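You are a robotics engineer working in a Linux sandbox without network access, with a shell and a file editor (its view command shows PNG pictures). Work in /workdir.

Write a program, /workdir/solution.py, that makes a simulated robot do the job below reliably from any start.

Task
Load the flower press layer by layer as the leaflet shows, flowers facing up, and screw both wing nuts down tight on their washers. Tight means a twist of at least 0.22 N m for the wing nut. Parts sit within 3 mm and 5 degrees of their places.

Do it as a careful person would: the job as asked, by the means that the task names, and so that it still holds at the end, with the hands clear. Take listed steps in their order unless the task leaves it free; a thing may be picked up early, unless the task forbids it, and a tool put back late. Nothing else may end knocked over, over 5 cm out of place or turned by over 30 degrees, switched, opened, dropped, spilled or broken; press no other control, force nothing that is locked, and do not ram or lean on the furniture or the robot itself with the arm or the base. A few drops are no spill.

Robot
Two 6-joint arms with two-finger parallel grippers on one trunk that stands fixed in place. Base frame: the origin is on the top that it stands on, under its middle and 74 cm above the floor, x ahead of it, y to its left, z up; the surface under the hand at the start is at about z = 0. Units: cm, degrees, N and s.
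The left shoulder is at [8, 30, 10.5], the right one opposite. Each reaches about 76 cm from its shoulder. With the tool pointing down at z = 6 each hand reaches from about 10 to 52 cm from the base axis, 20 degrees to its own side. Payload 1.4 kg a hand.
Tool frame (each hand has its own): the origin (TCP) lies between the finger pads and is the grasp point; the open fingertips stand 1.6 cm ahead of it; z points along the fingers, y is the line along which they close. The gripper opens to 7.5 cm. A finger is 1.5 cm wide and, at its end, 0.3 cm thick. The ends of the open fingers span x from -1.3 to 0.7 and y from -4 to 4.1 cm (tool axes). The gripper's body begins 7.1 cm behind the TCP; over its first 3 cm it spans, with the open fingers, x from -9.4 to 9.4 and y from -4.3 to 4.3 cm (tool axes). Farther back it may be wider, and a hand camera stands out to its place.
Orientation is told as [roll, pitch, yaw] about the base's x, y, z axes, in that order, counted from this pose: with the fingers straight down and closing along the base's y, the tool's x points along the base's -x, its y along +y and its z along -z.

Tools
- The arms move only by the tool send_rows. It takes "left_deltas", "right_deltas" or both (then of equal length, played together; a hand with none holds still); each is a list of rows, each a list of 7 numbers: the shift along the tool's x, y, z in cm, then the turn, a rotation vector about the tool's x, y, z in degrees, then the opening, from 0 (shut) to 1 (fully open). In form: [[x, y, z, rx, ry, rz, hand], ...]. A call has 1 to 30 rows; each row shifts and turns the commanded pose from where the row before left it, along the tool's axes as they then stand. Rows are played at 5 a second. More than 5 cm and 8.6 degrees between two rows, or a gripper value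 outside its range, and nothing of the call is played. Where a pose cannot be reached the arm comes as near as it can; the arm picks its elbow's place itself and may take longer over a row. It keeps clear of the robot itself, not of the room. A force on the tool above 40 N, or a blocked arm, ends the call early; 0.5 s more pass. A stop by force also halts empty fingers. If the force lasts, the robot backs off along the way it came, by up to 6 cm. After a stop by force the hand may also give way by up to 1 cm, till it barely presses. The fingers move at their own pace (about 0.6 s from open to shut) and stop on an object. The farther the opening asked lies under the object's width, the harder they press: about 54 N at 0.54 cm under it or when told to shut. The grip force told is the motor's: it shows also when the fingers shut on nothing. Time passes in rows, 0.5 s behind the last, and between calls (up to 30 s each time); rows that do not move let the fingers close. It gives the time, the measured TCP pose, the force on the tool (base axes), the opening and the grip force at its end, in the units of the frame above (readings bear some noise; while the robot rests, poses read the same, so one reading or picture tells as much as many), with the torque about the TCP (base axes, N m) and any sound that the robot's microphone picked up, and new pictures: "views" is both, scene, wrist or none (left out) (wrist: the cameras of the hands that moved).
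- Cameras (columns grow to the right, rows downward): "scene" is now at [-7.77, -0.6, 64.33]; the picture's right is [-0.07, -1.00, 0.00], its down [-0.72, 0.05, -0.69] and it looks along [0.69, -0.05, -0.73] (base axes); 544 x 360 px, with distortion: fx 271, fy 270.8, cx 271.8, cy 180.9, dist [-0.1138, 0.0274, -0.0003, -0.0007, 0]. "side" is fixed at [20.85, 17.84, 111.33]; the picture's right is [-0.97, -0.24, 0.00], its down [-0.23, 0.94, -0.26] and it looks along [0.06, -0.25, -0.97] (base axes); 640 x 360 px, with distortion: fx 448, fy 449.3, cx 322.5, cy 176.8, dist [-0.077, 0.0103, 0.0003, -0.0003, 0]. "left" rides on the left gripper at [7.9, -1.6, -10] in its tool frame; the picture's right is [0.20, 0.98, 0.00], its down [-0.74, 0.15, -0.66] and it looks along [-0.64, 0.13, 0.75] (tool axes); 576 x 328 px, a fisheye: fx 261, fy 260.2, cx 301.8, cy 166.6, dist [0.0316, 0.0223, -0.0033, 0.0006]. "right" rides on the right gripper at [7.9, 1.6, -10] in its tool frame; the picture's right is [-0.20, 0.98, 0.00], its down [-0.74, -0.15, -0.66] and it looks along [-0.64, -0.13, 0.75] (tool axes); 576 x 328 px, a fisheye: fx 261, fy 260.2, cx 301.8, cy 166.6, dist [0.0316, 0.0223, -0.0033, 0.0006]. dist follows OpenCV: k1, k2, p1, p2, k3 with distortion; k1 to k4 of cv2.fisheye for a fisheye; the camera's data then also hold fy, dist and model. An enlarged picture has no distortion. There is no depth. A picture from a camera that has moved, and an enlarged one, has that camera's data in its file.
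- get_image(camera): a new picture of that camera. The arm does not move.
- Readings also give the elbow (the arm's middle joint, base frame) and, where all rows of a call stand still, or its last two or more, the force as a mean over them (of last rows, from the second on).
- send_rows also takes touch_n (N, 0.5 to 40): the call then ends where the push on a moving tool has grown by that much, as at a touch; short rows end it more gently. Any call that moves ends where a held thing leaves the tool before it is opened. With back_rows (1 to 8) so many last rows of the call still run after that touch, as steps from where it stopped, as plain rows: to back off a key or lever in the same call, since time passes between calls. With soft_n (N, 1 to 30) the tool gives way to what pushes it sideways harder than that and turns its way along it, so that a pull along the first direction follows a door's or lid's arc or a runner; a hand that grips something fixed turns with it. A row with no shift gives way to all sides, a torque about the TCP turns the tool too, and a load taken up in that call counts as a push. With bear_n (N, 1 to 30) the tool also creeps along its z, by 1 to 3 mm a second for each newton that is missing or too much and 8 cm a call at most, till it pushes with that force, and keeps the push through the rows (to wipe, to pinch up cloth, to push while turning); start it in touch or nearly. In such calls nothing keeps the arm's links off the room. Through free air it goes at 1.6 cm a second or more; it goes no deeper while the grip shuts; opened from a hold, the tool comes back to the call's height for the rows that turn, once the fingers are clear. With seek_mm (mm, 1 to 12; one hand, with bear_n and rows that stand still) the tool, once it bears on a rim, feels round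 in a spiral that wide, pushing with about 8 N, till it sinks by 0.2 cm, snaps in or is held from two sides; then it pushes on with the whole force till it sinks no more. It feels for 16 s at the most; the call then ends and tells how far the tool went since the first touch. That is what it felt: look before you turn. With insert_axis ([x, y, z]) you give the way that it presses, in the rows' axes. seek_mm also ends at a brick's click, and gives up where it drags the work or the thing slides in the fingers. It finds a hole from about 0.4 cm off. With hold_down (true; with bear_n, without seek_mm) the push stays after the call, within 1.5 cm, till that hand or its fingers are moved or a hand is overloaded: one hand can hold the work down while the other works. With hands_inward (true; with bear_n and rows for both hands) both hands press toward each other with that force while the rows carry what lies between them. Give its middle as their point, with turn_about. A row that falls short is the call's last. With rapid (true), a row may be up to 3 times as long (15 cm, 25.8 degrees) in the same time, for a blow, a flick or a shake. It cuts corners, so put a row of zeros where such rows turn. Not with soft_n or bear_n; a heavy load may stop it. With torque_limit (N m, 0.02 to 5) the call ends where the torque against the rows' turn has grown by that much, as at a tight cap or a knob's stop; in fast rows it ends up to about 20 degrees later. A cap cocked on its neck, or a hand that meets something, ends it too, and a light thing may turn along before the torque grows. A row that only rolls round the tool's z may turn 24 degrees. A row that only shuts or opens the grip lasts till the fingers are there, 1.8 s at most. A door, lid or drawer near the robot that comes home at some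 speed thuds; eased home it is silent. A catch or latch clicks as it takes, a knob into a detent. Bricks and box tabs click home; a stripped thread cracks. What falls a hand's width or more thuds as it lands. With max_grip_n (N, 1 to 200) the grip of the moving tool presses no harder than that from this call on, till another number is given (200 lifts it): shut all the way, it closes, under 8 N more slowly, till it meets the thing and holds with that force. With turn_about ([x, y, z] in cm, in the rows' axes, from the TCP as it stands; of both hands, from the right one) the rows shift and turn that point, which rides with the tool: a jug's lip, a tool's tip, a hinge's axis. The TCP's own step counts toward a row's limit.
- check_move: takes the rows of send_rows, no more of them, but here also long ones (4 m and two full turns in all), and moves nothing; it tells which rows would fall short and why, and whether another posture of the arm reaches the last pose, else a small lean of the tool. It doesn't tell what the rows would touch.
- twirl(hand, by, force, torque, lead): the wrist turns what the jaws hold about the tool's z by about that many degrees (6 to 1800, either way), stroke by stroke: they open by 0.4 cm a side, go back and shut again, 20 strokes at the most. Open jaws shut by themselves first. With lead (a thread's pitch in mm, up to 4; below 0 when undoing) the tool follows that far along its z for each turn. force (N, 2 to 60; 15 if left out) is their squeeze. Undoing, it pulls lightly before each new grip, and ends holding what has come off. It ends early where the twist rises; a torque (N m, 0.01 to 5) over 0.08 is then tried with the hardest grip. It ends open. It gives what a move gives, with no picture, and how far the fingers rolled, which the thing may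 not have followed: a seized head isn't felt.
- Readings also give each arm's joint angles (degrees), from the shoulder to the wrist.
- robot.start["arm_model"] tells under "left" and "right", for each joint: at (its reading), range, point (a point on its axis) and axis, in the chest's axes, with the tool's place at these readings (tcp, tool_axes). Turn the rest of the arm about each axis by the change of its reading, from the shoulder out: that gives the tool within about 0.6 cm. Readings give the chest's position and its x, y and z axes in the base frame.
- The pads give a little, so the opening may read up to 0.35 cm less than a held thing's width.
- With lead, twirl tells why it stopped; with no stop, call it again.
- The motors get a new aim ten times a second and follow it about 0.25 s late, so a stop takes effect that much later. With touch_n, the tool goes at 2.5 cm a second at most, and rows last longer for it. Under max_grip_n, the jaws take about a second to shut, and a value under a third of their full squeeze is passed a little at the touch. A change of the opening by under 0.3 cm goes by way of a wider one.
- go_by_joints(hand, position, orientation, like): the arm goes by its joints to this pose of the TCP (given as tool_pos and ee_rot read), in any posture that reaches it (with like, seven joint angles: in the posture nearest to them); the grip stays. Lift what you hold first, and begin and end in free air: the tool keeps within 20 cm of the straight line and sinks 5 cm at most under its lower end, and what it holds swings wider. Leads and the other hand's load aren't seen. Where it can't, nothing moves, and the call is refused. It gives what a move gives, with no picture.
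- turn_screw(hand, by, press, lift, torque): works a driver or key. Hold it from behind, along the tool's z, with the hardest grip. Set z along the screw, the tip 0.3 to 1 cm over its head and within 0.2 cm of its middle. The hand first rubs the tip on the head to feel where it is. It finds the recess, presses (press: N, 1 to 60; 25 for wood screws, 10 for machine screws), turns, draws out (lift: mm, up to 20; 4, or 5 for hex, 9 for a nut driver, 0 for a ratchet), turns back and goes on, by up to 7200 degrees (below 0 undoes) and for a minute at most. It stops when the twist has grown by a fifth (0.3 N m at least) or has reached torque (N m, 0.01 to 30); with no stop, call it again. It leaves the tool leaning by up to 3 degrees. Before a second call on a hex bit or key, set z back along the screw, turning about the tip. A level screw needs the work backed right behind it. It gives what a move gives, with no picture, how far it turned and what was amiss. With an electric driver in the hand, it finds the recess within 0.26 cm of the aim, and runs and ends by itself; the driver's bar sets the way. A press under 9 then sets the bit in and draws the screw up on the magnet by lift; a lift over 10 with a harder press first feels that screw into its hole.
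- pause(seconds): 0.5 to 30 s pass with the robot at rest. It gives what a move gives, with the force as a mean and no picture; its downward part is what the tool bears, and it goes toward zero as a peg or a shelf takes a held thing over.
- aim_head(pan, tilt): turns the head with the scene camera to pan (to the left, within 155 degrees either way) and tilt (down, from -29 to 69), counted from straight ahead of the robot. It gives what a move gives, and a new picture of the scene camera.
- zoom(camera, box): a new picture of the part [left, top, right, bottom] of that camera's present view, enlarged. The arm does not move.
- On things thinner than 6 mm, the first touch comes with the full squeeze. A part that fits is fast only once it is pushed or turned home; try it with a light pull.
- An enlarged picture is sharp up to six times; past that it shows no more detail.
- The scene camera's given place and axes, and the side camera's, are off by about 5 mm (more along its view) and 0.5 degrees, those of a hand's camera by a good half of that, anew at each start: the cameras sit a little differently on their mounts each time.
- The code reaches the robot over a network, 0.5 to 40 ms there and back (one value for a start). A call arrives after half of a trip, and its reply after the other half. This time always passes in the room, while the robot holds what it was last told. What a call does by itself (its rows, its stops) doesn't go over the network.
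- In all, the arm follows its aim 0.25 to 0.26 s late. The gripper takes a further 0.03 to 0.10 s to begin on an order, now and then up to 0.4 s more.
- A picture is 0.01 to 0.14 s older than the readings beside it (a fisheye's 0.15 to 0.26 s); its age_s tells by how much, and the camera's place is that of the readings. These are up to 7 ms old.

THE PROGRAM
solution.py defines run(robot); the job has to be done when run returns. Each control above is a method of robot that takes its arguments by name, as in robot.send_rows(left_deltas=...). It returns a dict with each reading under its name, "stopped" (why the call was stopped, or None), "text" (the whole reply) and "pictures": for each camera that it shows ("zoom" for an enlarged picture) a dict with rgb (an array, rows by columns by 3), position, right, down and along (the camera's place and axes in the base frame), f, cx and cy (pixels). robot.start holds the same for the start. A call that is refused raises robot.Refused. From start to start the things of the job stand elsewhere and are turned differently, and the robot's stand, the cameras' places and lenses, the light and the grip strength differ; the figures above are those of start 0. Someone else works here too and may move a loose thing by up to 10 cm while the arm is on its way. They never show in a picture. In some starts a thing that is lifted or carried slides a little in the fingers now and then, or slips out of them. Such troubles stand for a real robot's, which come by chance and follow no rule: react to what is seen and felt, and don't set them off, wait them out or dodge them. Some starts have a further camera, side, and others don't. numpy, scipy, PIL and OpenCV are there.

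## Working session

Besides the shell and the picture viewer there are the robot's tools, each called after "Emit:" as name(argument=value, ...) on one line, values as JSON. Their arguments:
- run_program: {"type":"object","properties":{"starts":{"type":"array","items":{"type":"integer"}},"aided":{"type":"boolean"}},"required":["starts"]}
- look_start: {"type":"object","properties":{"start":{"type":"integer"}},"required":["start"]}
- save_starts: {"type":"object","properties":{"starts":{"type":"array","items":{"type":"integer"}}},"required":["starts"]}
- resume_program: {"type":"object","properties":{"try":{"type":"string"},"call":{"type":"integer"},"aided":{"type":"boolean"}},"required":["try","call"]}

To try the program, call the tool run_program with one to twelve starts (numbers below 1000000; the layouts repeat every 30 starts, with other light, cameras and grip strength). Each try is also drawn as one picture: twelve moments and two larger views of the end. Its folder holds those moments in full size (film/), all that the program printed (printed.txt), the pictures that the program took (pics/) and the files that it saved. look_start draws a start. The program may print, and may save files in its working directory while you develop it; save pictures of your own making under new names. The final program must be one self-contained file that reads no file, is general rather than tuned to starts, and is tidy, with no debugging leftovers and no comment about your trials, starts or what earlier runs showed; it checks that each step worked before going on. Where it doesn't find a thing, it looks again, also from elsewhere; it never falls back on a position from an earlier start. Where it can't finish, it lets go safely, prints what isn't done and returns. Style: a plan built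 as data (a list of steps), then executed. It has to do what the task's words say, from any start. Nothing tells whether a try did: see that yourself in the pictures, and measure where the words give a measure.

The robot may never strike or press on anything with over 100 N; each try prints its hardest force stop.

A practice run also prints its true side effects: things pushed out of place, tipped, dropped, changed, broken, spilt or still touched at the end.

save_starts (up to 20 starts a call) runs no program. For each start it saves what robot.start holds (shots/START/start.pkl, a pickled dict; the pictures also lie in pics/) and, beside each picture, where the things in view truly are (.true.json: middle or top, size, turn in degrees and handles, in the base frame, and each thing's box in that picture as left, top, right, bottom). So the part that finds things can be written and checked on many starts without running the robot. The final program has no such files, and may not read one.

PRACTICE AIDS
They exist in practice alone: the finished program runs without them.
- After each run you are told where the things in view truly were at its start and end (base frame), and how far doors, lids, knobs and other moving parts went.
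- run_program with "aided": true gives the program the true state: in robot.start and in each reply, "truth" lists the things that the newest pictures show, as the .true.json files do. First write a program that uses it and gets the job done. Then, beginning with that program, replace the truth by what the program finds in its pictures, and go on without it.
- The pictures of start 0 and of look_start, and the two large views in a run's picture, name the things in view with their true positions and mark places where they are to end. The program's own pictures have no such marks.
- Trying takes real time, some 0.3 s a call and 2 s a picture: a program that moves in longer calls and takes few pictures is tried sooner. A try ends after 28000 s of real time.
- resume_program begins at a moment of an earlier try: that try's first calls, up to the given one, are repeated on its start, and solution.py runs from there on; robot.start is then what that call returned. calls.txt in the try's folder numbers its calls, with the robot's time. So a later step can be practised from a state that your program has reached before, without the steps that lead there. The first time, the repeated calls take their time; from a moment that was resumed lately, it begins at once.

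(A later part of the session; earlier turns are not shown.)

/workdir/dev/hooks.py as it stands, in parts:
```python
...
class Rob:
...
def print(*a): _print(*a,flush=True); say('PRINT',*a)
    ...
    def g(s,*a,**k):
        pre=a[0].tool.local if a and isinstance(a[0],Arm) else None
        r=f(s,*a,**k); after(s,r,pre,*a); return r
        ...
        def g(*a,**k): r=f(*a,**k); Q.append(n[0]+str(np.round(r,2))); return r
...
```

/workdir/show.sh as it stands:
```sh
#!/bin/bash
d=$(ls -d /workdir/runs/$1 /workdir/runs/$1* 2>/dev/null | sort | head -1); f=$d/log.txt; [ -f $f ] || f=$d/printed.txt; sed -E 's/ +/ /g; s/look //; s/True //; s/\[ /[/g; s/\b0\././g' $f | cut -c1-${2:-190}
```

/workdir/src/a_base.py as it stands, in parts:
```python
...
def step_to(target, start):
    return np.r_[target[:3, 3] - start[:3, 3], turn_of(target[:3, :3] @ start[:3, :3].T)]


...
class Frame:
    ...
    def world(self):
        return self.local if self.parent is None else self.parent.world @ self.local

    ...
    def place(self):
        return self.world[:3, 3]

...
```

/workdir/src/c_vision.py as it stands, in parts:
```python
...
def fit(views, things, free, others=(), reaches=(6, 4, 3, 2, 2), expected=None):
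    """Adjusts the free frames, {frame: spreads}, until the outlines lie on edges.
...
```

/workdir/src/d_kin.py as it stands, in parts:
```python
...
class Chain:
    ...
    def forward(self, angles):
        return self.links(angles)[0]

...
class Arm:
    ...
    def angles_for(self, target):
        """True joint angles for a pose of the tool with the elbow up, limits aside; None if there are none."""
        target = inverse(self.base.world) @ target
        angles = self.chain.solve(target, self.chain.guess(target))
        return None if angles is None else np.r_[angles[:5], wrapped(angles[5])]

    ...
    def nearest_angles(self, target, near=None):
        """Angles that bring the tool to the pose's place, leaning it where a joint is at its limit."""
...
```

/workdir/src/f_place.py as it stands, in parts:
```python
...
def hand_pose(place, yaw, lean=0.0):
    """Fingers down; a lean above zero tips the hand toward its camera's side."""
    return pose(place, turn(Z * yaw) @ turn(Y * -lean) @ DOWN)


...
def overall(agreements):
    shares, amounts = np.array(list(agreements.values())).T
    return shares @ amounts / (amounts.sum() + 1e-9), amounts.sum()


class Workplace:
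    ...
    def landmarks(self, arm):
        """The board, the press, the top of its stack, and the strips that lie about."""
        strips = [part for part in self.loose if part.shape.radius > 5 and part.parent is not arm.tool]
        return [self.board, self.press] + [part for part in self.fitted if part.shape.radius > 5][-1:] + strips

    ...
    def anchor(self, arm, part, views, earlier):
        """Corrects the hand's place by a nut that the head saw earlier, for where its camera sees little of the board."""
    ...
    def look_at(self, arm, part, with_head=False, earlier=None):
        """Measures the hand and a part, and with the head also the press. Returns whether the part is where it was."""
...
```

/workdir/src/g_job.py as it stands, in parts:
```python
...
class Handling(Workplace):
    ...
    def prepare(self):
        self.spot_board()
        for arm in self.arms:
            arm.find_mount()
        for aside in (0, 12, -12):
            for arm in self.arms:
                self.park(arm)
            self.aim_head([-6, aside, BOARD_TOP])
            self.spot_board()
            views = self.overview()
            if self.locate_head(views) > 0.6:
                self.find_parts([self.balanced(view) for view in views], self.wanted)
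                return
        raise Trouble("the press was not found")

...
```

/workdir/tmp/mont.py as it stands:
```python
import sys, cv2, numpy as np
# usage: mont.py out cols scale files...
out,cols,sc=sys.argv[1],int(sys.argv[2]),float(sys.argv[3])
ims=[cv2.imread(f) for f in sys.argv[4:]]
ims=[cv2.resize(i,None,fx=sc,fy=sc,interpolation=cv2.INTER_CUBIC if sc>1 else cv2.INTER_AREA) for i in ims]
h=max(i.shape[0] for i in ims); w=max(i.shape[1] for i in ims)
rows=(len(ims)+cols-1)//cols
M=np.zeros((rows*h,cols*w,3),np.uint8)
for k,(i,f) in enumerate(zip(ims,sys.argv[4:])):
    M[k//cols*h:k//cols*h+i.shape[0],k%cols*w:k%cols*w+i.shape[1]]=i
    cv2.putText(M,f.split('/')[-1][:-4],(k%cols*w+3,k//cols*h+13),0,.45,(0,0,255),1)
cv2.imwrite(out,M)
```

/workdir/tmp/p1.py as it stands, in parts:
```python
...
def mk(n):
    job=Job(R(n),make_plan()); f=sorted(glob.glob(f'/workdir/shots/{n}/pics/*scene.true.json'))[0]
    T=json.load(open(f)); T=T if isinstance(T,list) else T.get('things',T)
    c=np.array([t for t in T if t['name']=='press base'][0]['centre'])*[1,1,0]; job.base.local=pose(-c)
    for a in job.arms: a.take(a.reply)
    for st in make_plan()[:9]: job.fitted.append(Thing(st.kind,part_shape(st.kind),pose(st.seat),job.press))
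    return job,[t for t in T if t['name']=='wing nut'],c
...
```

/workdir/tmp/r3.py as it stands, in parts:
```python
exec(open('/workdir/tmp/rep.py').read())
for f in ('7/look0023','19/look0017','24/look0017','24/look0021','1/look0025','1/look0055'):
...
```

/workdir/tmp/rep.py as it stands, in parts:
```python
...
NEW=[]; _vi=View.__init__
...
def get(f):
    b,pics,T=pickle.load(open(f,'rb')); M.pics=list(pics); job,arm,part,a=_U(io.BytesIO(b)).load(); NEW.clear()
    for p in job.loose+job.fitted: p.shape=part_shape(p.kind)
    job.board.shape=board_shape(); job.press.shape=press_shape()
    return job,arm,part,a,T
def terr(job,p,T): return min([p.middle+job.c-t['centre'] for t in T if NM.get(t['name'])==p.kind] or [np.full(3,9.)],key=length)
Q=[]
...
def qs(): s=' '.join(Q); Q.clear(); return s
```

```bash
cd /workdir; ls runs/022_start19/*.jpg; cat tmp/p1.py; cat tmp/rep.py; cat tmp/lib.py; grep -h "out of reach" runs/02*/log.txt | cut -c1-220 | head
```

```text
runs/022_start19/o0010_find.jpg
runs/022_start19/o0022_cal.jpg
runs/022_start19/o0027_nut.jpg
runs/022_start19/o0032_nut.jpg
runs/022_start19/o0039_find.jpg
runs/022_start19/o0050_cal.jpg
runs/022_start19/o0054_nut.jpg
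runs/022_start19/o0059_nut.jpg
runs/022_start19/o0066_find.jpg
runs/022_start19/o0068_cal.jpg
runs/022_start19/o0072_nut.jpg
runs/022_start19/o0088_nut.jpg
runs/022_start19/o0097_nut.jpg
exec(open('tmp/lib.py').read())
class R:
    Refused=KeyError
    def __init__(s,n): s.start=pickle.load(open(f'/workdir/shots/{n}/start.pkl','rb'))
Arm.may_go=lambda s,t: True
def mk(n):
    job=Job(R(n),make_plan()); f=sorted(glob.glob(f'/workdir/shots/{n}/pics/*scene.true.json'))[0]
    T=json.load(open(f)); T=T if isinstance(T,list) else T.get('things',T)
    c=np.array([t for t in T if t['name']=='press base'][0]['centre'])*[1,1,0]; job.base.local=pose(-c)
    for a in job.arms: a.take(a.reply)
    for st in make_plan()[:9]: job.fitted.append(Thing(st.kind,part_shape(st.kind),pose(st.seat),job.press))
    return job,[t for t in T if t['name']=='wing nut'],c
def nutpose(t,c,sg=1):
    axes=turn(Z*(t['yaw']-90))@turn(Y*sg*t['tilt'])@turn(Z*(16 if t['tilt']==90 else 0)); sh=part_shape('nut')
    p=pose(np.array(t['centre'])-c-axes@sh.middle,axes); return shifted(p,Z*((1.8 if t['centre'][2]>2.5 else 0)-carry(p,sh.corners)[:,2].min()))
def desc(a,tool): return f"{a.side[0]} lean {180-slope(tool):.0f} j{a.angles_for(tool).round()}"
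if __name__=='__main__':
  for n in map(int,sys.argv[1:]):
    job,N,c=mk(n)
    for t in N:
      for sg in ((1,-1) if t['tilt'] else (1,)):
        nut=Thing('nut',part_shape('nut'),nutpose(t,c,sg)); job.loose=[nut]
        if t['tilt']==61: nut.local=min([N for _,N in pickle.load(open('tmp/nuts.pkl','rb'))],key=lambda N:length(N[:3,3]-nut.place))
        st=make_plan()[9 if nut.place[1]>0 else 10]; tu=job.turner(st); out=f"{n} tilt {t['tilt']} {tu.side[0]}:"; t0=time.time()
        try:
          for k in range(4):
            g=job.best_grasp(nut,job.nut_options(nut,tu),None); out+=f" | {desc(g.arm,g.tool)} askew {askew(nut,g.tool):.0f} c {g.gap:.1f}"
            job.grasp=g; out+=f" w {g.width:.1f}"
            if g.arm is tu and askew(nut,g.tool)<15 and g.width>3: break
            g.arm.tool.local=g.tool; nut.attach(g.arm.tool); rest=job.plan_rest(g.arm,nut,tu); out+=f"\n      rest {rest[:3,3]} tilt {slope(rest):.0f} {desc(g.arm,rest@inverse(nut.local))}"
            nut.attach(None); nut.local=rest if slope(rest)>90 else at_height(pose(rest[:3,3],turn(Z*(heading(rest[:3,1])-90))),carry(rest,nut.shape.corners)[:,2].min())
        except Trouble as e: out+=' TROUBLE '+str(e)
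        if t['tilt'] or '\n' in out or 'TROUBLE' in out or 'askew 0' not in out: print(out,round(time.time()-t0,1))
exec(open('/workdir/tmp/lib.py').read())
import io
NM={'press card':'card','yellow flower sheet':'yellow sheet','blue flower sheet':'blue sheet','white blotter':'blotter','press plate':'plate','press washer':'washer','wing nut':'nut'}
class Mock:
    def nxt(s,**k):
        p=s.pics.pop(0); return {'pictures':{k:{**v,'rgb':cv2.imdecode(v['rgb'],1)} for k,v in p.items()}}
    get_image=zoom=nxt
M=Mock()
class _U(pickle.Unpickler):
    def persistent_load(s,i): return M if i=='rob' else None if i=='big' else globals()[i]
NEW=[]; _vi=View.__init__
def _init(s,*a): _vi(s,*a); NEW.append(s)
View.__init__=_init
def get(f):
    b,pics,T=pickle.load(open(f,'rb')); M.pics=list(pics); job,arm,part,a=_U(io.BytesIO(b)).load(); NEW.clear()
    for p in job.loose+job.fitted: p.shape=part_shape(p.kind)
    job.board.shape=board_shape(); job.press.shape=press_shape()
    return job,arm,part,a,T
def terr(job,p,T): return min([p.middle+job.c-t['centre'] for t in T if NM.get(t['name'])==p.kind] or [np.full(3,9.)],key=length)
Q=[]
for _n in ('overall','pin_down','match_nut'):
    def _mk(f,n):
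        def g(*a,**k): r=f(*a,**k); Q.append(n[0]+str(np.round(r if n!='overall' else r[0],2))); return r
        return g
    globals()[_n]=_mk(globals()[_n],_n)
def qs(): s=' '.join(Q); Q.clear(); return s
import pickle,json,glob,time,sys
for f in sorted(glob.glob('/workdir/src/*.py')): exec(compile(open(f).read(),f,'exec'))
np.set_printoptions(precision=2,suppress=True,linewidth=200)
def rpy(r,p,y): return turn(Z*y)@turn(Y*p)@turn(X*r)@DOWN
def overlay(view,things,others=(),sc=2,gamma=1,mask=True):
    im=cv2.resize((255*(view.image/255)**gamma).astype(np.uint8),None,fx=sc,fy=sc,interpolation=cv2.INTER_CUBIC)
    if mask:
        cs,_=cv2.findContours(cv2.resize(view.mask,None,fx=sc,fy=sc,interpolation=cv2.INTER_NEAREST),cv2.RETR_LIST,cv2.CHAIN_APPROX_SIMPLE); cv2.drawContours(im,cs,-1,(0,255,255),1)
    for t in traces_of([view],things,others):
        t.snap(2); good=(np.abs(t.misses())<1)&(t.trust>0)
        for u,g in zip((t.at+.5)*sc-.5,good): cv2.circle(im,(int(u[0]*16),int(u[1]*16)),14,(0,200,0) if g else (255,0,0),-1,cv2.LINE_AA,4)
    return im
def sheet(ims,cols,out='/workdir/tmp/a.png'):
    h=max(i.shape[0] for i in ims); w=max(i.shape[1] for i in ims); M=np.zeros(((len(ims)+cols-1)//cols*h,cols*w,3),np.uint8)
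    for k,i in enumerate(ims): M[k//cols*h:k//cols*h+i.shape[0],k%cols*w:k%cols*w+i.shape[1]]=i
    cv2.imwrite(out,M[...,::-1])
[25] TEXT left hand out of reach, approached as far as the arm can: row 5 (row 5: the arm would meet the robot's body; short by 1.0 cm and 1.0 degrees)
[30] TEXT left hand out of reach, approached as far as the arm can: row 5 (row 5: the arm would meet the robot's body; short by 0.6 cm and 1.0 degrees)
[29] TEXT right hand out of reach, approached as far as the arm can: row 1 (row 1: the arm would meet the robot's body; short by 0.4 cm and 2.0 degrees)
[24] TEXT left hand out of reach, approached as far as the arm can: row 16 (row 16: the arm would meet the robot's body; short by 0.4 cm and 0.0 degrees)
[66] TEXT left hand out of reach, approached as far as the arm can: row 4 (row 4: the arm would meet the robot's body; short by 0.5 cm and 1.0 degrees)
[69] TEXT left hand out of reach, approached as far as the arm can: row 4 (row 4: the arm would meet the robot's body; short by 0.8 cm and 1.0 degrees)
[72] TEXT left hand out of reach, approached as far as the arm can: row 5 (row 5: the arm would meet the robot's body; short by 0.4 cm and 0.0 degrees)
[75] TEXT left hand out of reach, approached as far as the arm can: row 1 (row 1: the arm would meet the robot's body; short by 2.3 cm and 7.0 degrees)
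[78] TEXT left hand out of reach, approached as far as the arm can: row 1 (row 1: the arm would meet the robot's body; short by 2.4 cm and 8.0 degrees)
[81] TEXT left hand out of reach, approached as far as the arm can: row 1 (row 1: the arm would meet the robot's body; short by 2.5 cm and 8.0 degrees)
```

```bash
cd /workdir; python3 tmp/mont.py tmp/m.jpg 1 1.0 runs/022_start19/o0032_nut.jpg runs/022_start19/o0072_nut.jpg; python3 -c "
from PIL import Image; print(Image.open('/workdir/tmp/m.jpg').size)"
```

```text
(1152, 1152)
```

View /workdir/tmp/m.jpg

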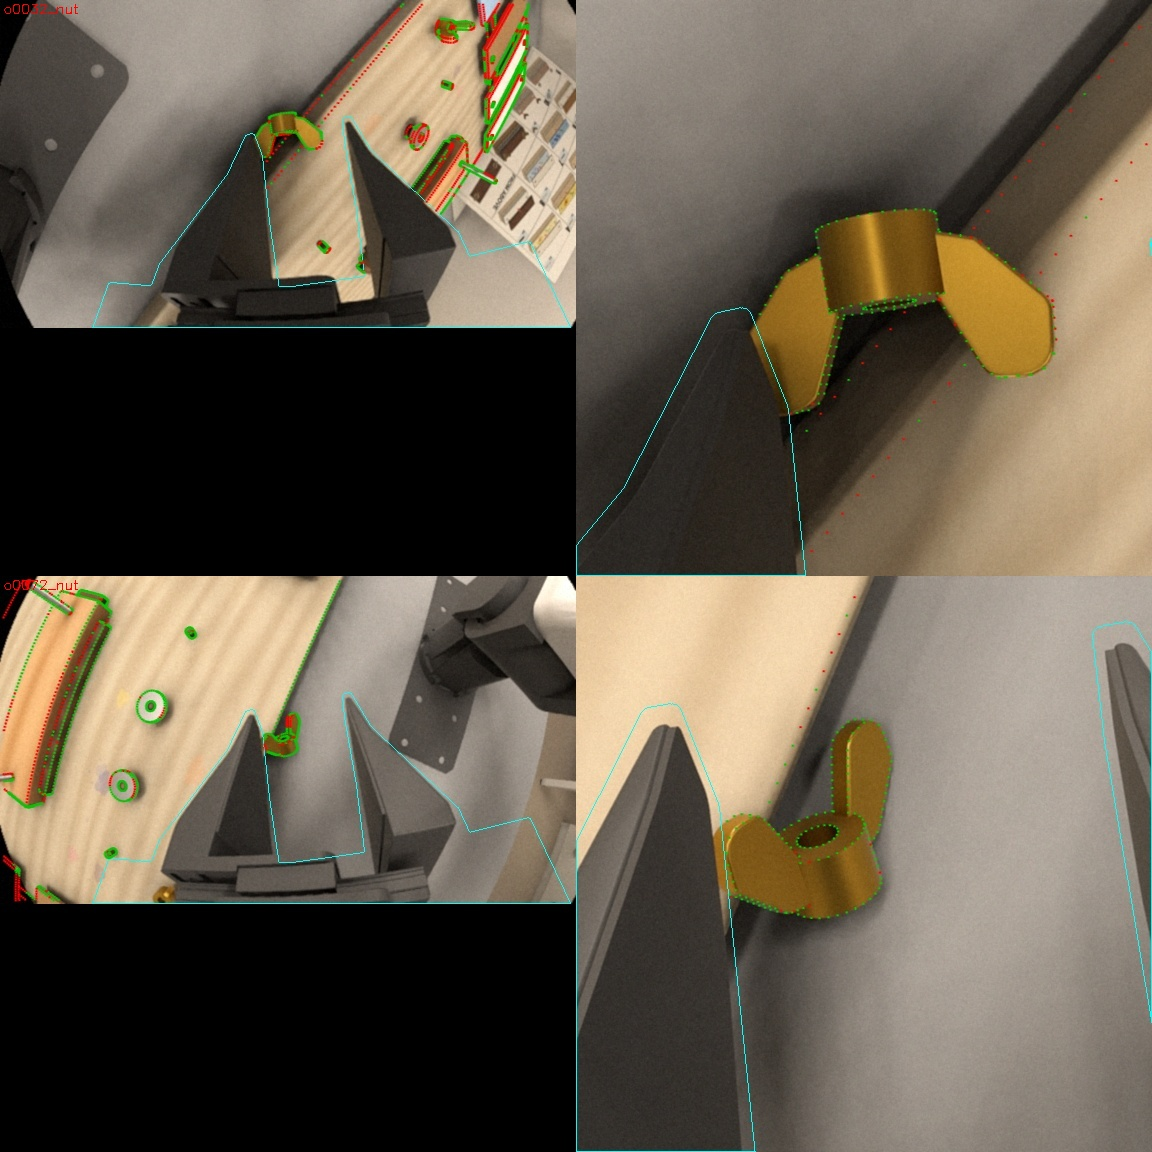

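```bash
cd /workdir; for s in 12 7; do echo == $s; ./show.sh 022_start$s 230 | grep -v -e CHECK -e calib -e found | sed -E 's/o\[([.0-9]+) [0-9. ]+\]/o\1/g; s/ press.*//; s/out of reach, approached as far as the arm can//' | awk '/barred/{n++; next} {if(n) print "   (barred x" n ")"; n=0; print}' | head -30; done; ./show.sh 022_start11 400 | head -1 | sed 's/.*plat/plat/'; ./show.sh 022_start3 | grep barred | head -20
```

```text
== 12
   (barred x4)
[16] grasp l [-23.69 15.34 1.78] lean 25 j[72. -26. 150. 33. 101. 25.] w 3.94 gap 5.74 askew 91.35 t 55
[22] l nut o.59 o.75 m[.85 .92] tool [-.4 -.56 .08 1.16 -.37 .13] part [-22.42 14.14 1.1 ] tilt 116.38 bolt err [.01 -.07 .02]
   (barred x1)
[23] grasp l [-23.67 15.43 1.75] lean 35 j[76. -36. 157. 27. 107. 25.] w 3.94 gap 5.74 askew 81.38 t 90
[25] TEXT left hand : row 5 (row 5: the arm would meet the robot's body; short by 1.0 cm and 1.0 degrees)
[27] l nut o.72 o.71 m[.78 .79] tool [.21 .05 -.06 .23 -1.58 -.52] part [-22.1 14.22 1.11] tilt 116.81 bolt err [.33 .02 .02]
[27] grasp l [-23.55 15.74 1.68] lean 45 j[82. -47. 165. 23. 114. 27.] w 3.94 gap 5.74 askew 71.81 t 102
[30] TEXT left hand : row 5 (row 5: the arm would meet the robot's body; short by .6 cm and 1.0 degrees)
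[30] PRINT TROUBLE the left arm did not get through
   (barred x1)
[41] grasp l [-14.77 -7.78 4.06] lean 5 j[68. 48. 55. 72. 90. -.] w 3.94 gap 5.74 askew 4.84 t 141
[45] l nut o.86 m[.87 .88] tool [.65 .07 -.45 .47 .41 .78] part [-14.69 -7.82 1.8 ] tilt .15 bolt err [.01 -.02 -.02]
[53] l nut o.84 m[.88 .86] tool [.07 -.04 .07 -.09 .06 .06] part [-14.68 -7.83 1.8 ] tilt .24 bolt err [.02 -.03 -.02]
[56] grip (0, 30) 3.86 26.9
[56] PRINT TROUBLE the left arm cannot reach far enough
[59] grip (np.float64(5.439999999999998),) 5.47 .2
[59] PRINT TROUBLE the left arm cannot reach far enough
== 7
   (barred x5)
[17] grasp r [-25.02 -13.95 1.74] lean 35 j[83. -41. 157. 46. 121. 58.] w 3.94 gap 5.74 askew 81.54 t 47
[24] r nut o.49 o.66 m[.71 .83] tool [.82 -.27 -.71 -1.86 -.62 -.09] part [-23.2 -13.22 1.1 ] tilt 116.12 bolt err [.1 . .02]
[24] grasp r [-25.14 -14.04 1.67] lean 45 j[97. -44. 161. 47. 133. 67.] w 3.94 gap 5.74 askew 71.12 t 78
[26] TEXT right hand : row 5 (row 5: the arm would meet the robot's body; short by 1.1 cm and 1.0 degrees)
[28] r nut o.7 o.7 m[.46 .63] m[.46 .63] tool [.13 .16 -.01 .27 -.1 .07] part [-23.09 -13.14 1.09] tilt 115.55 bolt err [.21 .09 .02]
[29] TEXT right hand : row 4 (row 4: the arm would meet the robot's body; short by .8 cm and 1.0 degrees)
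[31] r nut o.71 o.69 m[.46 .7 ] m[.46 .67] tool [-.06 -.08 -.01 -.22 -.58 -.13] part [-23.09 -13.24 1.09] tilt 115.98 bolt err [.22 -.01 .02]
[32] TEXT right hand : row 4 (row 4: the arm would meet the robot's body; short by .9 cm and 1.0 degrees)
[34] r nut o.63 o.63 m[.45 .68] m[.46 .68] tool [.03 -.13 -.06 .4 -.24 .36] part [-23.09 -13.21 1.11] tilt 116.43 bolt err [.22 .02 .03]
[35] TEXT right hand : row 4 (row 4: the arm would meet the robot's body; short by .5 cm and 1.0 degrees)
[37] r nut o.62 o.61 m[.48 .68] m[.47 .68] tool [-.37 .27 .03 .21 -.35 -.82] part [-23.39 -13.16 1.11] tilt 116.7 bolt err [-.09 .09 .02]
[38] TEXT right hand : row 4 (row 4: the arm would meet the robot's body; short by .8 cm and 1.0 degrees)
[40] r nut o.69 o.68 m[.47 .69] m[.48 .69] tool [.43 -.18 .06 -.3 .94 .85] part [-23. -13.25 1.09] tilt 115.74 bolt err [.3 -.02 .02]
[41] TEXT right hand : row 5 (row 5: the arm would meet the robot's body; short by .4 cm and .0 degrees)
[43] r nut o.7 o.7 m[.47 .73] m[.48 .68] tool [-.48 .14 -.02 .17 -1.09 -1.26] part [-23.41 -13.3 1.11] tilt 116.63 bolt err [-.11 -.06 .03]
[44] TEXT right hand : row 4 (row 4: the arm would meet the robot's body; short by 1.0 cm and 1.0 degrees)
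[46] r nut o.61 o.63 m[.45 .71] m[.46 .71] tool [.33 -.11 .01 -.28 .43 1.08] part [-23.08 -13.28 1.09] tilt 115.99 bolt err [.22 -.05 .02]
[46] PRINT TROUBLE the hand does not get into place over the nut
[57] grasp r [-13.65 8.37 4.05] lean 0 j[69. 30. 86. 64. 90. -94.] w 3.94 gap 5.74 askew .2 t 223
[62] r nut o.81 m[.87 .91] tool [-.03 -.2 .03 -1.68 .3 -.31] part [-13.61 8.4 1.8 ] tilt .27 bolt err [-.01 . -.02]
[66] r nut o.82 m[.89 .92] tool [.07 -.04 .01 -.11 .14 .12] part [-13.61 8.39 1.8 ] tilt .32 bolt err [-. -.01 -.02]
[68] grip (0, 30) 3.86 27.5
[73] r nut o.81 m[.88 .97] tool [.03 .18 -.02 .09 .41 .1 ] part [-.12 -7.11 9.58] tilt 1.86 bolt [.27 1.08] err [.02 -.1 .06]
[78] r nut o.82 m[.89 .97] tool [-.01 -.03 .01 .06 -.04 .04] part [.06 -7.33 8.96] tilt .23 bolt [.04 .46] err [.06 -.02 .13]
[78] askew 1.22 [-.11 .04 2.23]
[78] PRINT fetched 278
plat[-6.82 -25.5 2.6 ]0 yell[1.25 -25.4 2.77]2 wash[-10.99 -3.01 2.7 ]0 wash[-10.98 3. 2.7 ]0 nut[-22.58 11.84 1.13]117 nut[-17.9 -8.7 3.99]126
[12] barred l [-24.05 3.77 1.73] lean 40 j[104. 22. 121. 48. 129. -72.]
[13] barred r [-24.05 3.77 1.73] lean 40 j[103. 25. 117. 49. 129. -73.]
[14] barred l [-24. 3.77 1.76] lean 35 j[102. 19. 121. 48. 124. -75.]
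[15] barred l [-23.69 3.77 1.78] lean 30 j[100. 17. 122. 47. 120. -79.]
[16] barred r [-24. 3.77 1.76] lean 35 j[101. 22. 117. 48. 124. -76.]
[17] barred r [-23.69 3.77 1.78] lean 30 j[99. 20. 118. 48. 120. -80.]
[18] barred l [-23.95 3.77 1.78] lean 30 j[85. 9. 120. 48. 120. 84.]
[19] barred r [-23.95 3.77 1.78] lean 30 j[85. 12. 116. 49. 120. 85.]
[20] barred l [-23.63 3.77 1.79] lean 25 j[97. 15. 122. 47. 115. -82.]
[21] barred l [-24. 3.77 1.76] lean 35 j[88. 10. 121. 49. 125. 88.]
[22] barred r [-23.63 3.77 1.79] lean 25 j[97. 18. 118. 48. 115. -83.]
[23] barred l [-23.59 3.77 1.73] lean 40 j[103. 22. 121. 47. 129. -73.]
[24] barred l [-24.09 3.77 1.86] lean 45 j[105. 25. 120. 50. 133. -69.]
[25] barred r [-24. 3.77 1.76] lean 35 j[88. 13. 116. 49. 125. 88.]
[26] barred r [-23.59 3.77 1.73] lean 40 j[102. 25. 117. 48. 129. -74.]
[27] barred r [-24.09 3.77 1.86] lean 45 j[105. 28. 116. 50. 133. -70.]
[28] barred l [-24.3 3.76 1.68] lean 45 j[94. 13. 120. 51. 135. 96.]
[29] barred l [-23.9 3.77 1.79] lean 25 j[82. 9. 120. 48. 115. 81.]
[30] barred l [-23.51 3.77 1.76] lean 35 j[101. 19. 122. 47. 124. -76.]
[31] barred r [-24.3 3.76 1.68] lean 45 j[94. 16. 116. 52. 135. 95.]
```

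```bash
cd /workdir; cat > tmp/k1.py <<'E'
exec(open('tmp/p1.py').read().split("if __name__")[0])
job,N,c=mk(12); a=job.arms[0]; print(a.chain.limits.T, a.shoulder)
for z in (4,7,10,13,16):
  for lean in (-5,0,5,20):
    t=hand_pose([-14.7,-7.8,z],110,-lean); g=a.angles_for(t)
    try: r=a.nearest_angles(t); print(z,lean,None if g is None else g.round(),r.round(),step_to(t,job.base.world@a.chain.forward(r)))
    except Trouble as e: print(z,lean,None if g is None else g.round(),e)
E
python3 tmp/k1.py
```

```text
[[-148.  -88.    2.  -88.    2. -118.]
 [ 173.  118.  175.   88.  178.  118.]] [-31.49  33.01   6.42]
4 -5 [ 67.  34.  78.  72.  90. 177.] [ 56.  47.  64.  83.  71. 116.] [ -0.02  -0.01  -0.    15.11 -22.02  46.06]
4 0 [ 67.  30.  86.  64.  90. 177.] [ 55.  43.  71.  76.  69. 116.] [ -0.02  -0.01  -0.    13.61 -19.4   47.  ]
4 5 [ 67.  25.  94.  56.  90. 177.] [ 54.  39.  77.  70.  67. 116.] [ -0.02  -0.01  -0.    12.04 -16.8   47.79]
4 20 [ 67.  15. 114.  31.  89. 177.] [ 53.  32.  93.  51.  62. 116.] [-0.02 -0.02 -0.    6.95 -9.11 49.44]
7 -5 [ 67.  34.  73.  79.  90. 177.] the left arm cannot reach far enough
7 0 [ 67.  29.  81.  70.  90. 177.] [ 55.  42.  65.  82.  69. 116.] [ -0.02  -0.01  -0.    13.61 -19.4   47.  ]
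7 5 [ 67.  24.  89.  62.  90. 177.] [ 54.  38.  72.  76.  67. 116.] [ -0.02  -0.01  -0.    12.04 -16.8   47.79]
7 20 [ 67.  13. 110.  37.  89. 177.] [ 53.  29.  89.  57.  62. 116.] [-0.02 -0.02 -0.    6.95 -9.11 49.44]
10 -5 [ 67.  34.  66.  85.  90. 177.] the left arm cannot reach far enough
10 0 [ 67.  28.  75.  77.  90. 177.] the left arm cannot reach far enough
10 5 [ 67.  23.  83.  69.  90. 177.] [ 54.  38.  66.  82.  67. 116.] [ -0.02  -0.01  -0.    12.04 -16.8   47.79]
10 20 [ 67.  11. 105.  44.  89. 177.] [ 53.  28.  84.  64.  62. 116.] [-0.02 -0.02 -0.    6.95 -9.11 49.44]
13 -5 [ 67.  35.  57.  93.  90. 177.] the left arm cannot reach far enough
13 0 [ 67.  29.  67.  84.  90. 177.] the left arm cannot reach far enough
13 5 [ 67.  23.  76.  75.  90. 177.] the left arm cannot reach far enough
13 20 [ 67.  10.  99.  51.  89. 177.] [ 53.  27.  79.  70.  62. 116.] [-0.02 -0.02 -0.    6.95 -9.11 49.44]
16 -5 [ 67.  38.  45. 102.  90. 177.] the left arm cannot reach far enough
16 0 [ 67.  31.  58.  92.  90. 177.] the left arm cannot reach far enough
16 5 [ 67.  24.  68.  83.  90. 177.] the left arm cannot reach far enough
16 20 [ 67.  10.  93.  58.  89. 177.] [ 53.  28.  71.  77.  62. 116.] [-0.02 -0.02  0.    6.95 -9.11 49.44]
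```

```bash
cd /workdir; cp -r src src_bak2; cat tmp/ed.py; cat > tmp/r4.py <<'E'
exec(open('/workdir/tmp/rep.py').read())
for f in sorted(glob.glob('/workdir/runs/02[12]*/look*.pkl')):
    try: job,arm,part,a,T=get(f)
    except Exception as e: print(f,'x',e); continue
    if len(a)<2 or a[1] is None or part.place[0]>-19: continue
    earlier=a[1]; r=job.look_at(arm,part,False,None); q=qs(); e0=terr(job,part,T); views=list(NEW)
    if not r: print(f[14:],'not found',q); continue
    def qual(): return [np.round(overall(fit([v],job.landmarks(arm),{arm.tool:[0]*6},job.things,(2,))),2) for v in views]
    q0=qual(); job.anchor(arm,part,views,earlier); q1=qual(); Q.clear()
    print(f[14:-4].replace('_start','/').replace('look',''),'plain',e0,*q0,'anch',terr(job,part,T),*q1,'head',min([earlier+job.c-t['centre'] for t in T if t['name']=='wing nut'],key=length),flush=True)
E
timeout 550 python3 tmp/r4.py 2>&1 | sed -E 's/ +/ /g; s/\b0\././g' | tail -50
```

```text
def sub(f,a,b,n=1):
    f='/workdir/'+f; s=open(f).read(); assert s.count(a)>=1,(f,a); open(f,'w').write(s.replace(a,b) if n==0 else s.replace(a,b,n))
def cut(f,start,end,new):
    f='/workdir/'+f; s=open(f).read(); a=s.index(start); b=s.index(end,a) if end else len(s); open(f,'w').write(s[:a]+new+s[b:])
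022/1/0020 plain [-.08 -.05 .2 ] [ .67 736.32] [ .59 38. ] anch [-.1 -.05 .05] [ .32 725.78] [ .61 41. ] head [-.12 -.06 .13]
022/1/0024 plain [-.1 -.11 .19] [ .59 516.77] [ .16 23. ] anch [-.09 -.07 .05] [ .36 502.85] [ . 23.] head [-.12 -.06 .13]
022/12/0022 plain [ .12 -.08 .04] [ .74 1256.06] [ .44 66. ] anch [ .02 -.07 .02] [ .69 1252.25] [ .69 66. ] head [-.09 -.09 .12]
022/12/0027 plain [ .56 .01 -.1 ] [ .72 1118.3 ] [ .32 61. ] anch [.33 .03 .02] [ .47 1124.59] [ .3 59. ] head [-.09 -.09 .12]
022/13/0023 plain [ .76 -.06 -.17] [ .55 1287.69] [ .58 69. ] anch [ .01 -.04 .04] [ .39 1288.86] [ .27 73. ] head [-.1 -.02 .15]
022/13/0027 plain [ .28 -.27 .21] [ .32 963.35] [ .17 352.44] anch [.01 .01 .02] [ .33 957.11] [ .52 332.33] head [-.1 -.02 .15]
022/19/0027 plain [-.08 .09 .13] [ .66 794.39] [ .32 50. ] anch [-.17 .07 -.06] [ .42 793.7 ] [ .14 49. ] head [-.08 -. -.06]
022/19/0032 plain [-.08 .1 .13] [ .71 729.03] [ .2 37. ] anch [-.22 .17 -.06] [ .4 735.19] [ .06 40. ] head [-.08 -. -.06]
022/19/0054 plain [-.04 .07 .1 ] [ .71 773.7 ] [ .43 43. ] anch [-.16 .13 -.07] [ .4 739.93] [ .1 36. ] head [-.12 .04 -.02]
022/19/0059 plain [-.07 .09 .09] [ .7 732.95] [ .39 40. ] anch [-.21 .15 .01] [ .62 733.9 ] [ .39 41. ] head [-.12 .04 -.02]
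022/19/0072 plain [-.08 .09 .11] [ .79 538.6 ] [ .1 15. ] anch [-.1 .06 -.06] [ .75 534.37] [ .46 13. ] head [-.92 .3 1.53]
022/19/0088 plain [-.07 -.03 .16] [ .71 824.26] [ .56 55. ] anch [-.3 -.04 -.05] [ .29 817.27] [ .16 53. ] head [-.92 .3 1.53]
022/19/0097 plain [-.04 .05 .09] [ .71 704.05] [ .42 30. ] anch [-.3 . -.04] [ .46 713.56] [ .05 35. ] head [-.92 .3 1.53]
022/20/0052 plain [-.01 -.05 .23] [ .82 396.84] [ .13 23. ] anch [ .02 -.07 .05] [ .66 390.83] [ .13 23. ] head [-.02 -.08 .04]
022/20/0060 plain [ . -.01 .23] [ .88 328.97] [ .06 17. ] anch [ .01 -.03 .05] [ .54 323.7 ] [ .5 18. ] head [-.02 -.08 .04]
022/3/0064 plain [.1 .11 .06] [ .65 960.56] [ .44 41. ] anch [.12 .08 .05] [ .63 962.77] [ .6 41. ] head [ .08 -.03 .02]
022/3/0068 plain [.18 .13 .57] [ .65 1145.11] [ .03 49. ] anch [.13 .08 .05] [ .22 1121.85] [ .41 41. ] head [ .08 -.03 .02]
022/3/0071 plain [.28 .29 .59] [ .66 1084.26] [ .02 45. ] anch [.24 .22 .04] [ .18 1021.65] [ .13 36. ] head [ .08 -.03 .02]
022/3/0074 plain [.1 .48 .37] [ .65 1057.14] [ .06 45. ] anch [.07 .33 .04] [ .34 1006.71] [ .54 38. ] head [ .08 -.03 .02]
022/3/0077 plain [.16 .12 .04] [ .66 1052.33] [ .47 42. ] anch [.16 .09 .05] [ .65 1053.16] [ .4 42. ] head [ .08 -.03 .02]
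022/3/0080 plain [.15 .14 .04] [ .65 1050.26] [ .47 43. ] anch [.14 .11 .05] [ .66 1048.95] [ .4 43. ] head [ .08 -.03 .02]
022/3/0083 plain [.14 .14 .06] [ .65 1048.81] [ .4 43. ] anch [.15 .11 .05] [ .66 1043.83] [ .49 43. ] head [ .08 -.03 .02]
022/3/0086 plain [.16 .12 .05] [ .66 1035.89] [ .66 42. ] anch [.16 .09 .05] [ .66 1035.51] [ .53 42. ] head [ .08 -.03 .02]
022/3/0142 plain [.17 .14 .03] [ .68 1282.33] [ .38 47. ] anch [.12 .08 .05] [ .67 1275.86] [ .3 46. ] head [.06 .02 .02]
022/3/0147 plain [.23 .13 .01] [ .66 1236.23] [ .21 44. ] anch [.08 .03 .05] [ .64 1235.76] [ .11 44. ] head [.06 .02 .02]
022/7/0024 plain [ .54 .04 -.02] [ .65 1248.14] [ .02 56. ] anch [.11 .01 .02] [ .56 1251.45] [ .44 56. ] head [-.05 -.04 .15]
022/7/0028 plain [ .33 -.06 .07] [ .71 1194.2 ] [ .28 134.27] anch [.2 .09 .02] [ .57 1200.73] [ .36 120.01] head [-.05 -.04 .15]
022/7/0031 plain [ .53 -.13 .05] [ .71 1183.49] [ .2 121.07] anch [.23 . .02] [ .63 1187.66] [ .24 113.2 ] head [-.05 -.04 .15]
022/7/0034 plain [.52 .12 .08] [ .62 1196.95] [ .08 89.28] anch [.23 .03 .02] [ .5 1186.92] [ .42 89.25] head [-.05 -.04 .15]
022/7/0037 plain [ .6 -. .18] [ .62 1196.75] [ .28 87.29] anch [-.11 .12 .02] [ .53 1195.07] [ .3 97.02] head [-.05 -.04 .15]
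022/7/0040 plain [.51 .01 . ] [ .7 1189.27] [ .48 85.3 ] anch [.34 .09 .01] [ .67 1193.19] [ .66 87.29] head [-.05 -.04 .15]
022/7/0043 plain [ .61 -.2 .18] [ .7 1200.94] [ .24 107.3 ] anch [-.1 -.05 .03] [ .55 1202.44] [ .29 100.03] head [-.05 -.04 .15]
022_start7/look0046.pkl not found o0.61 o0.63 m[.44 .71] m[.45 .68]
```

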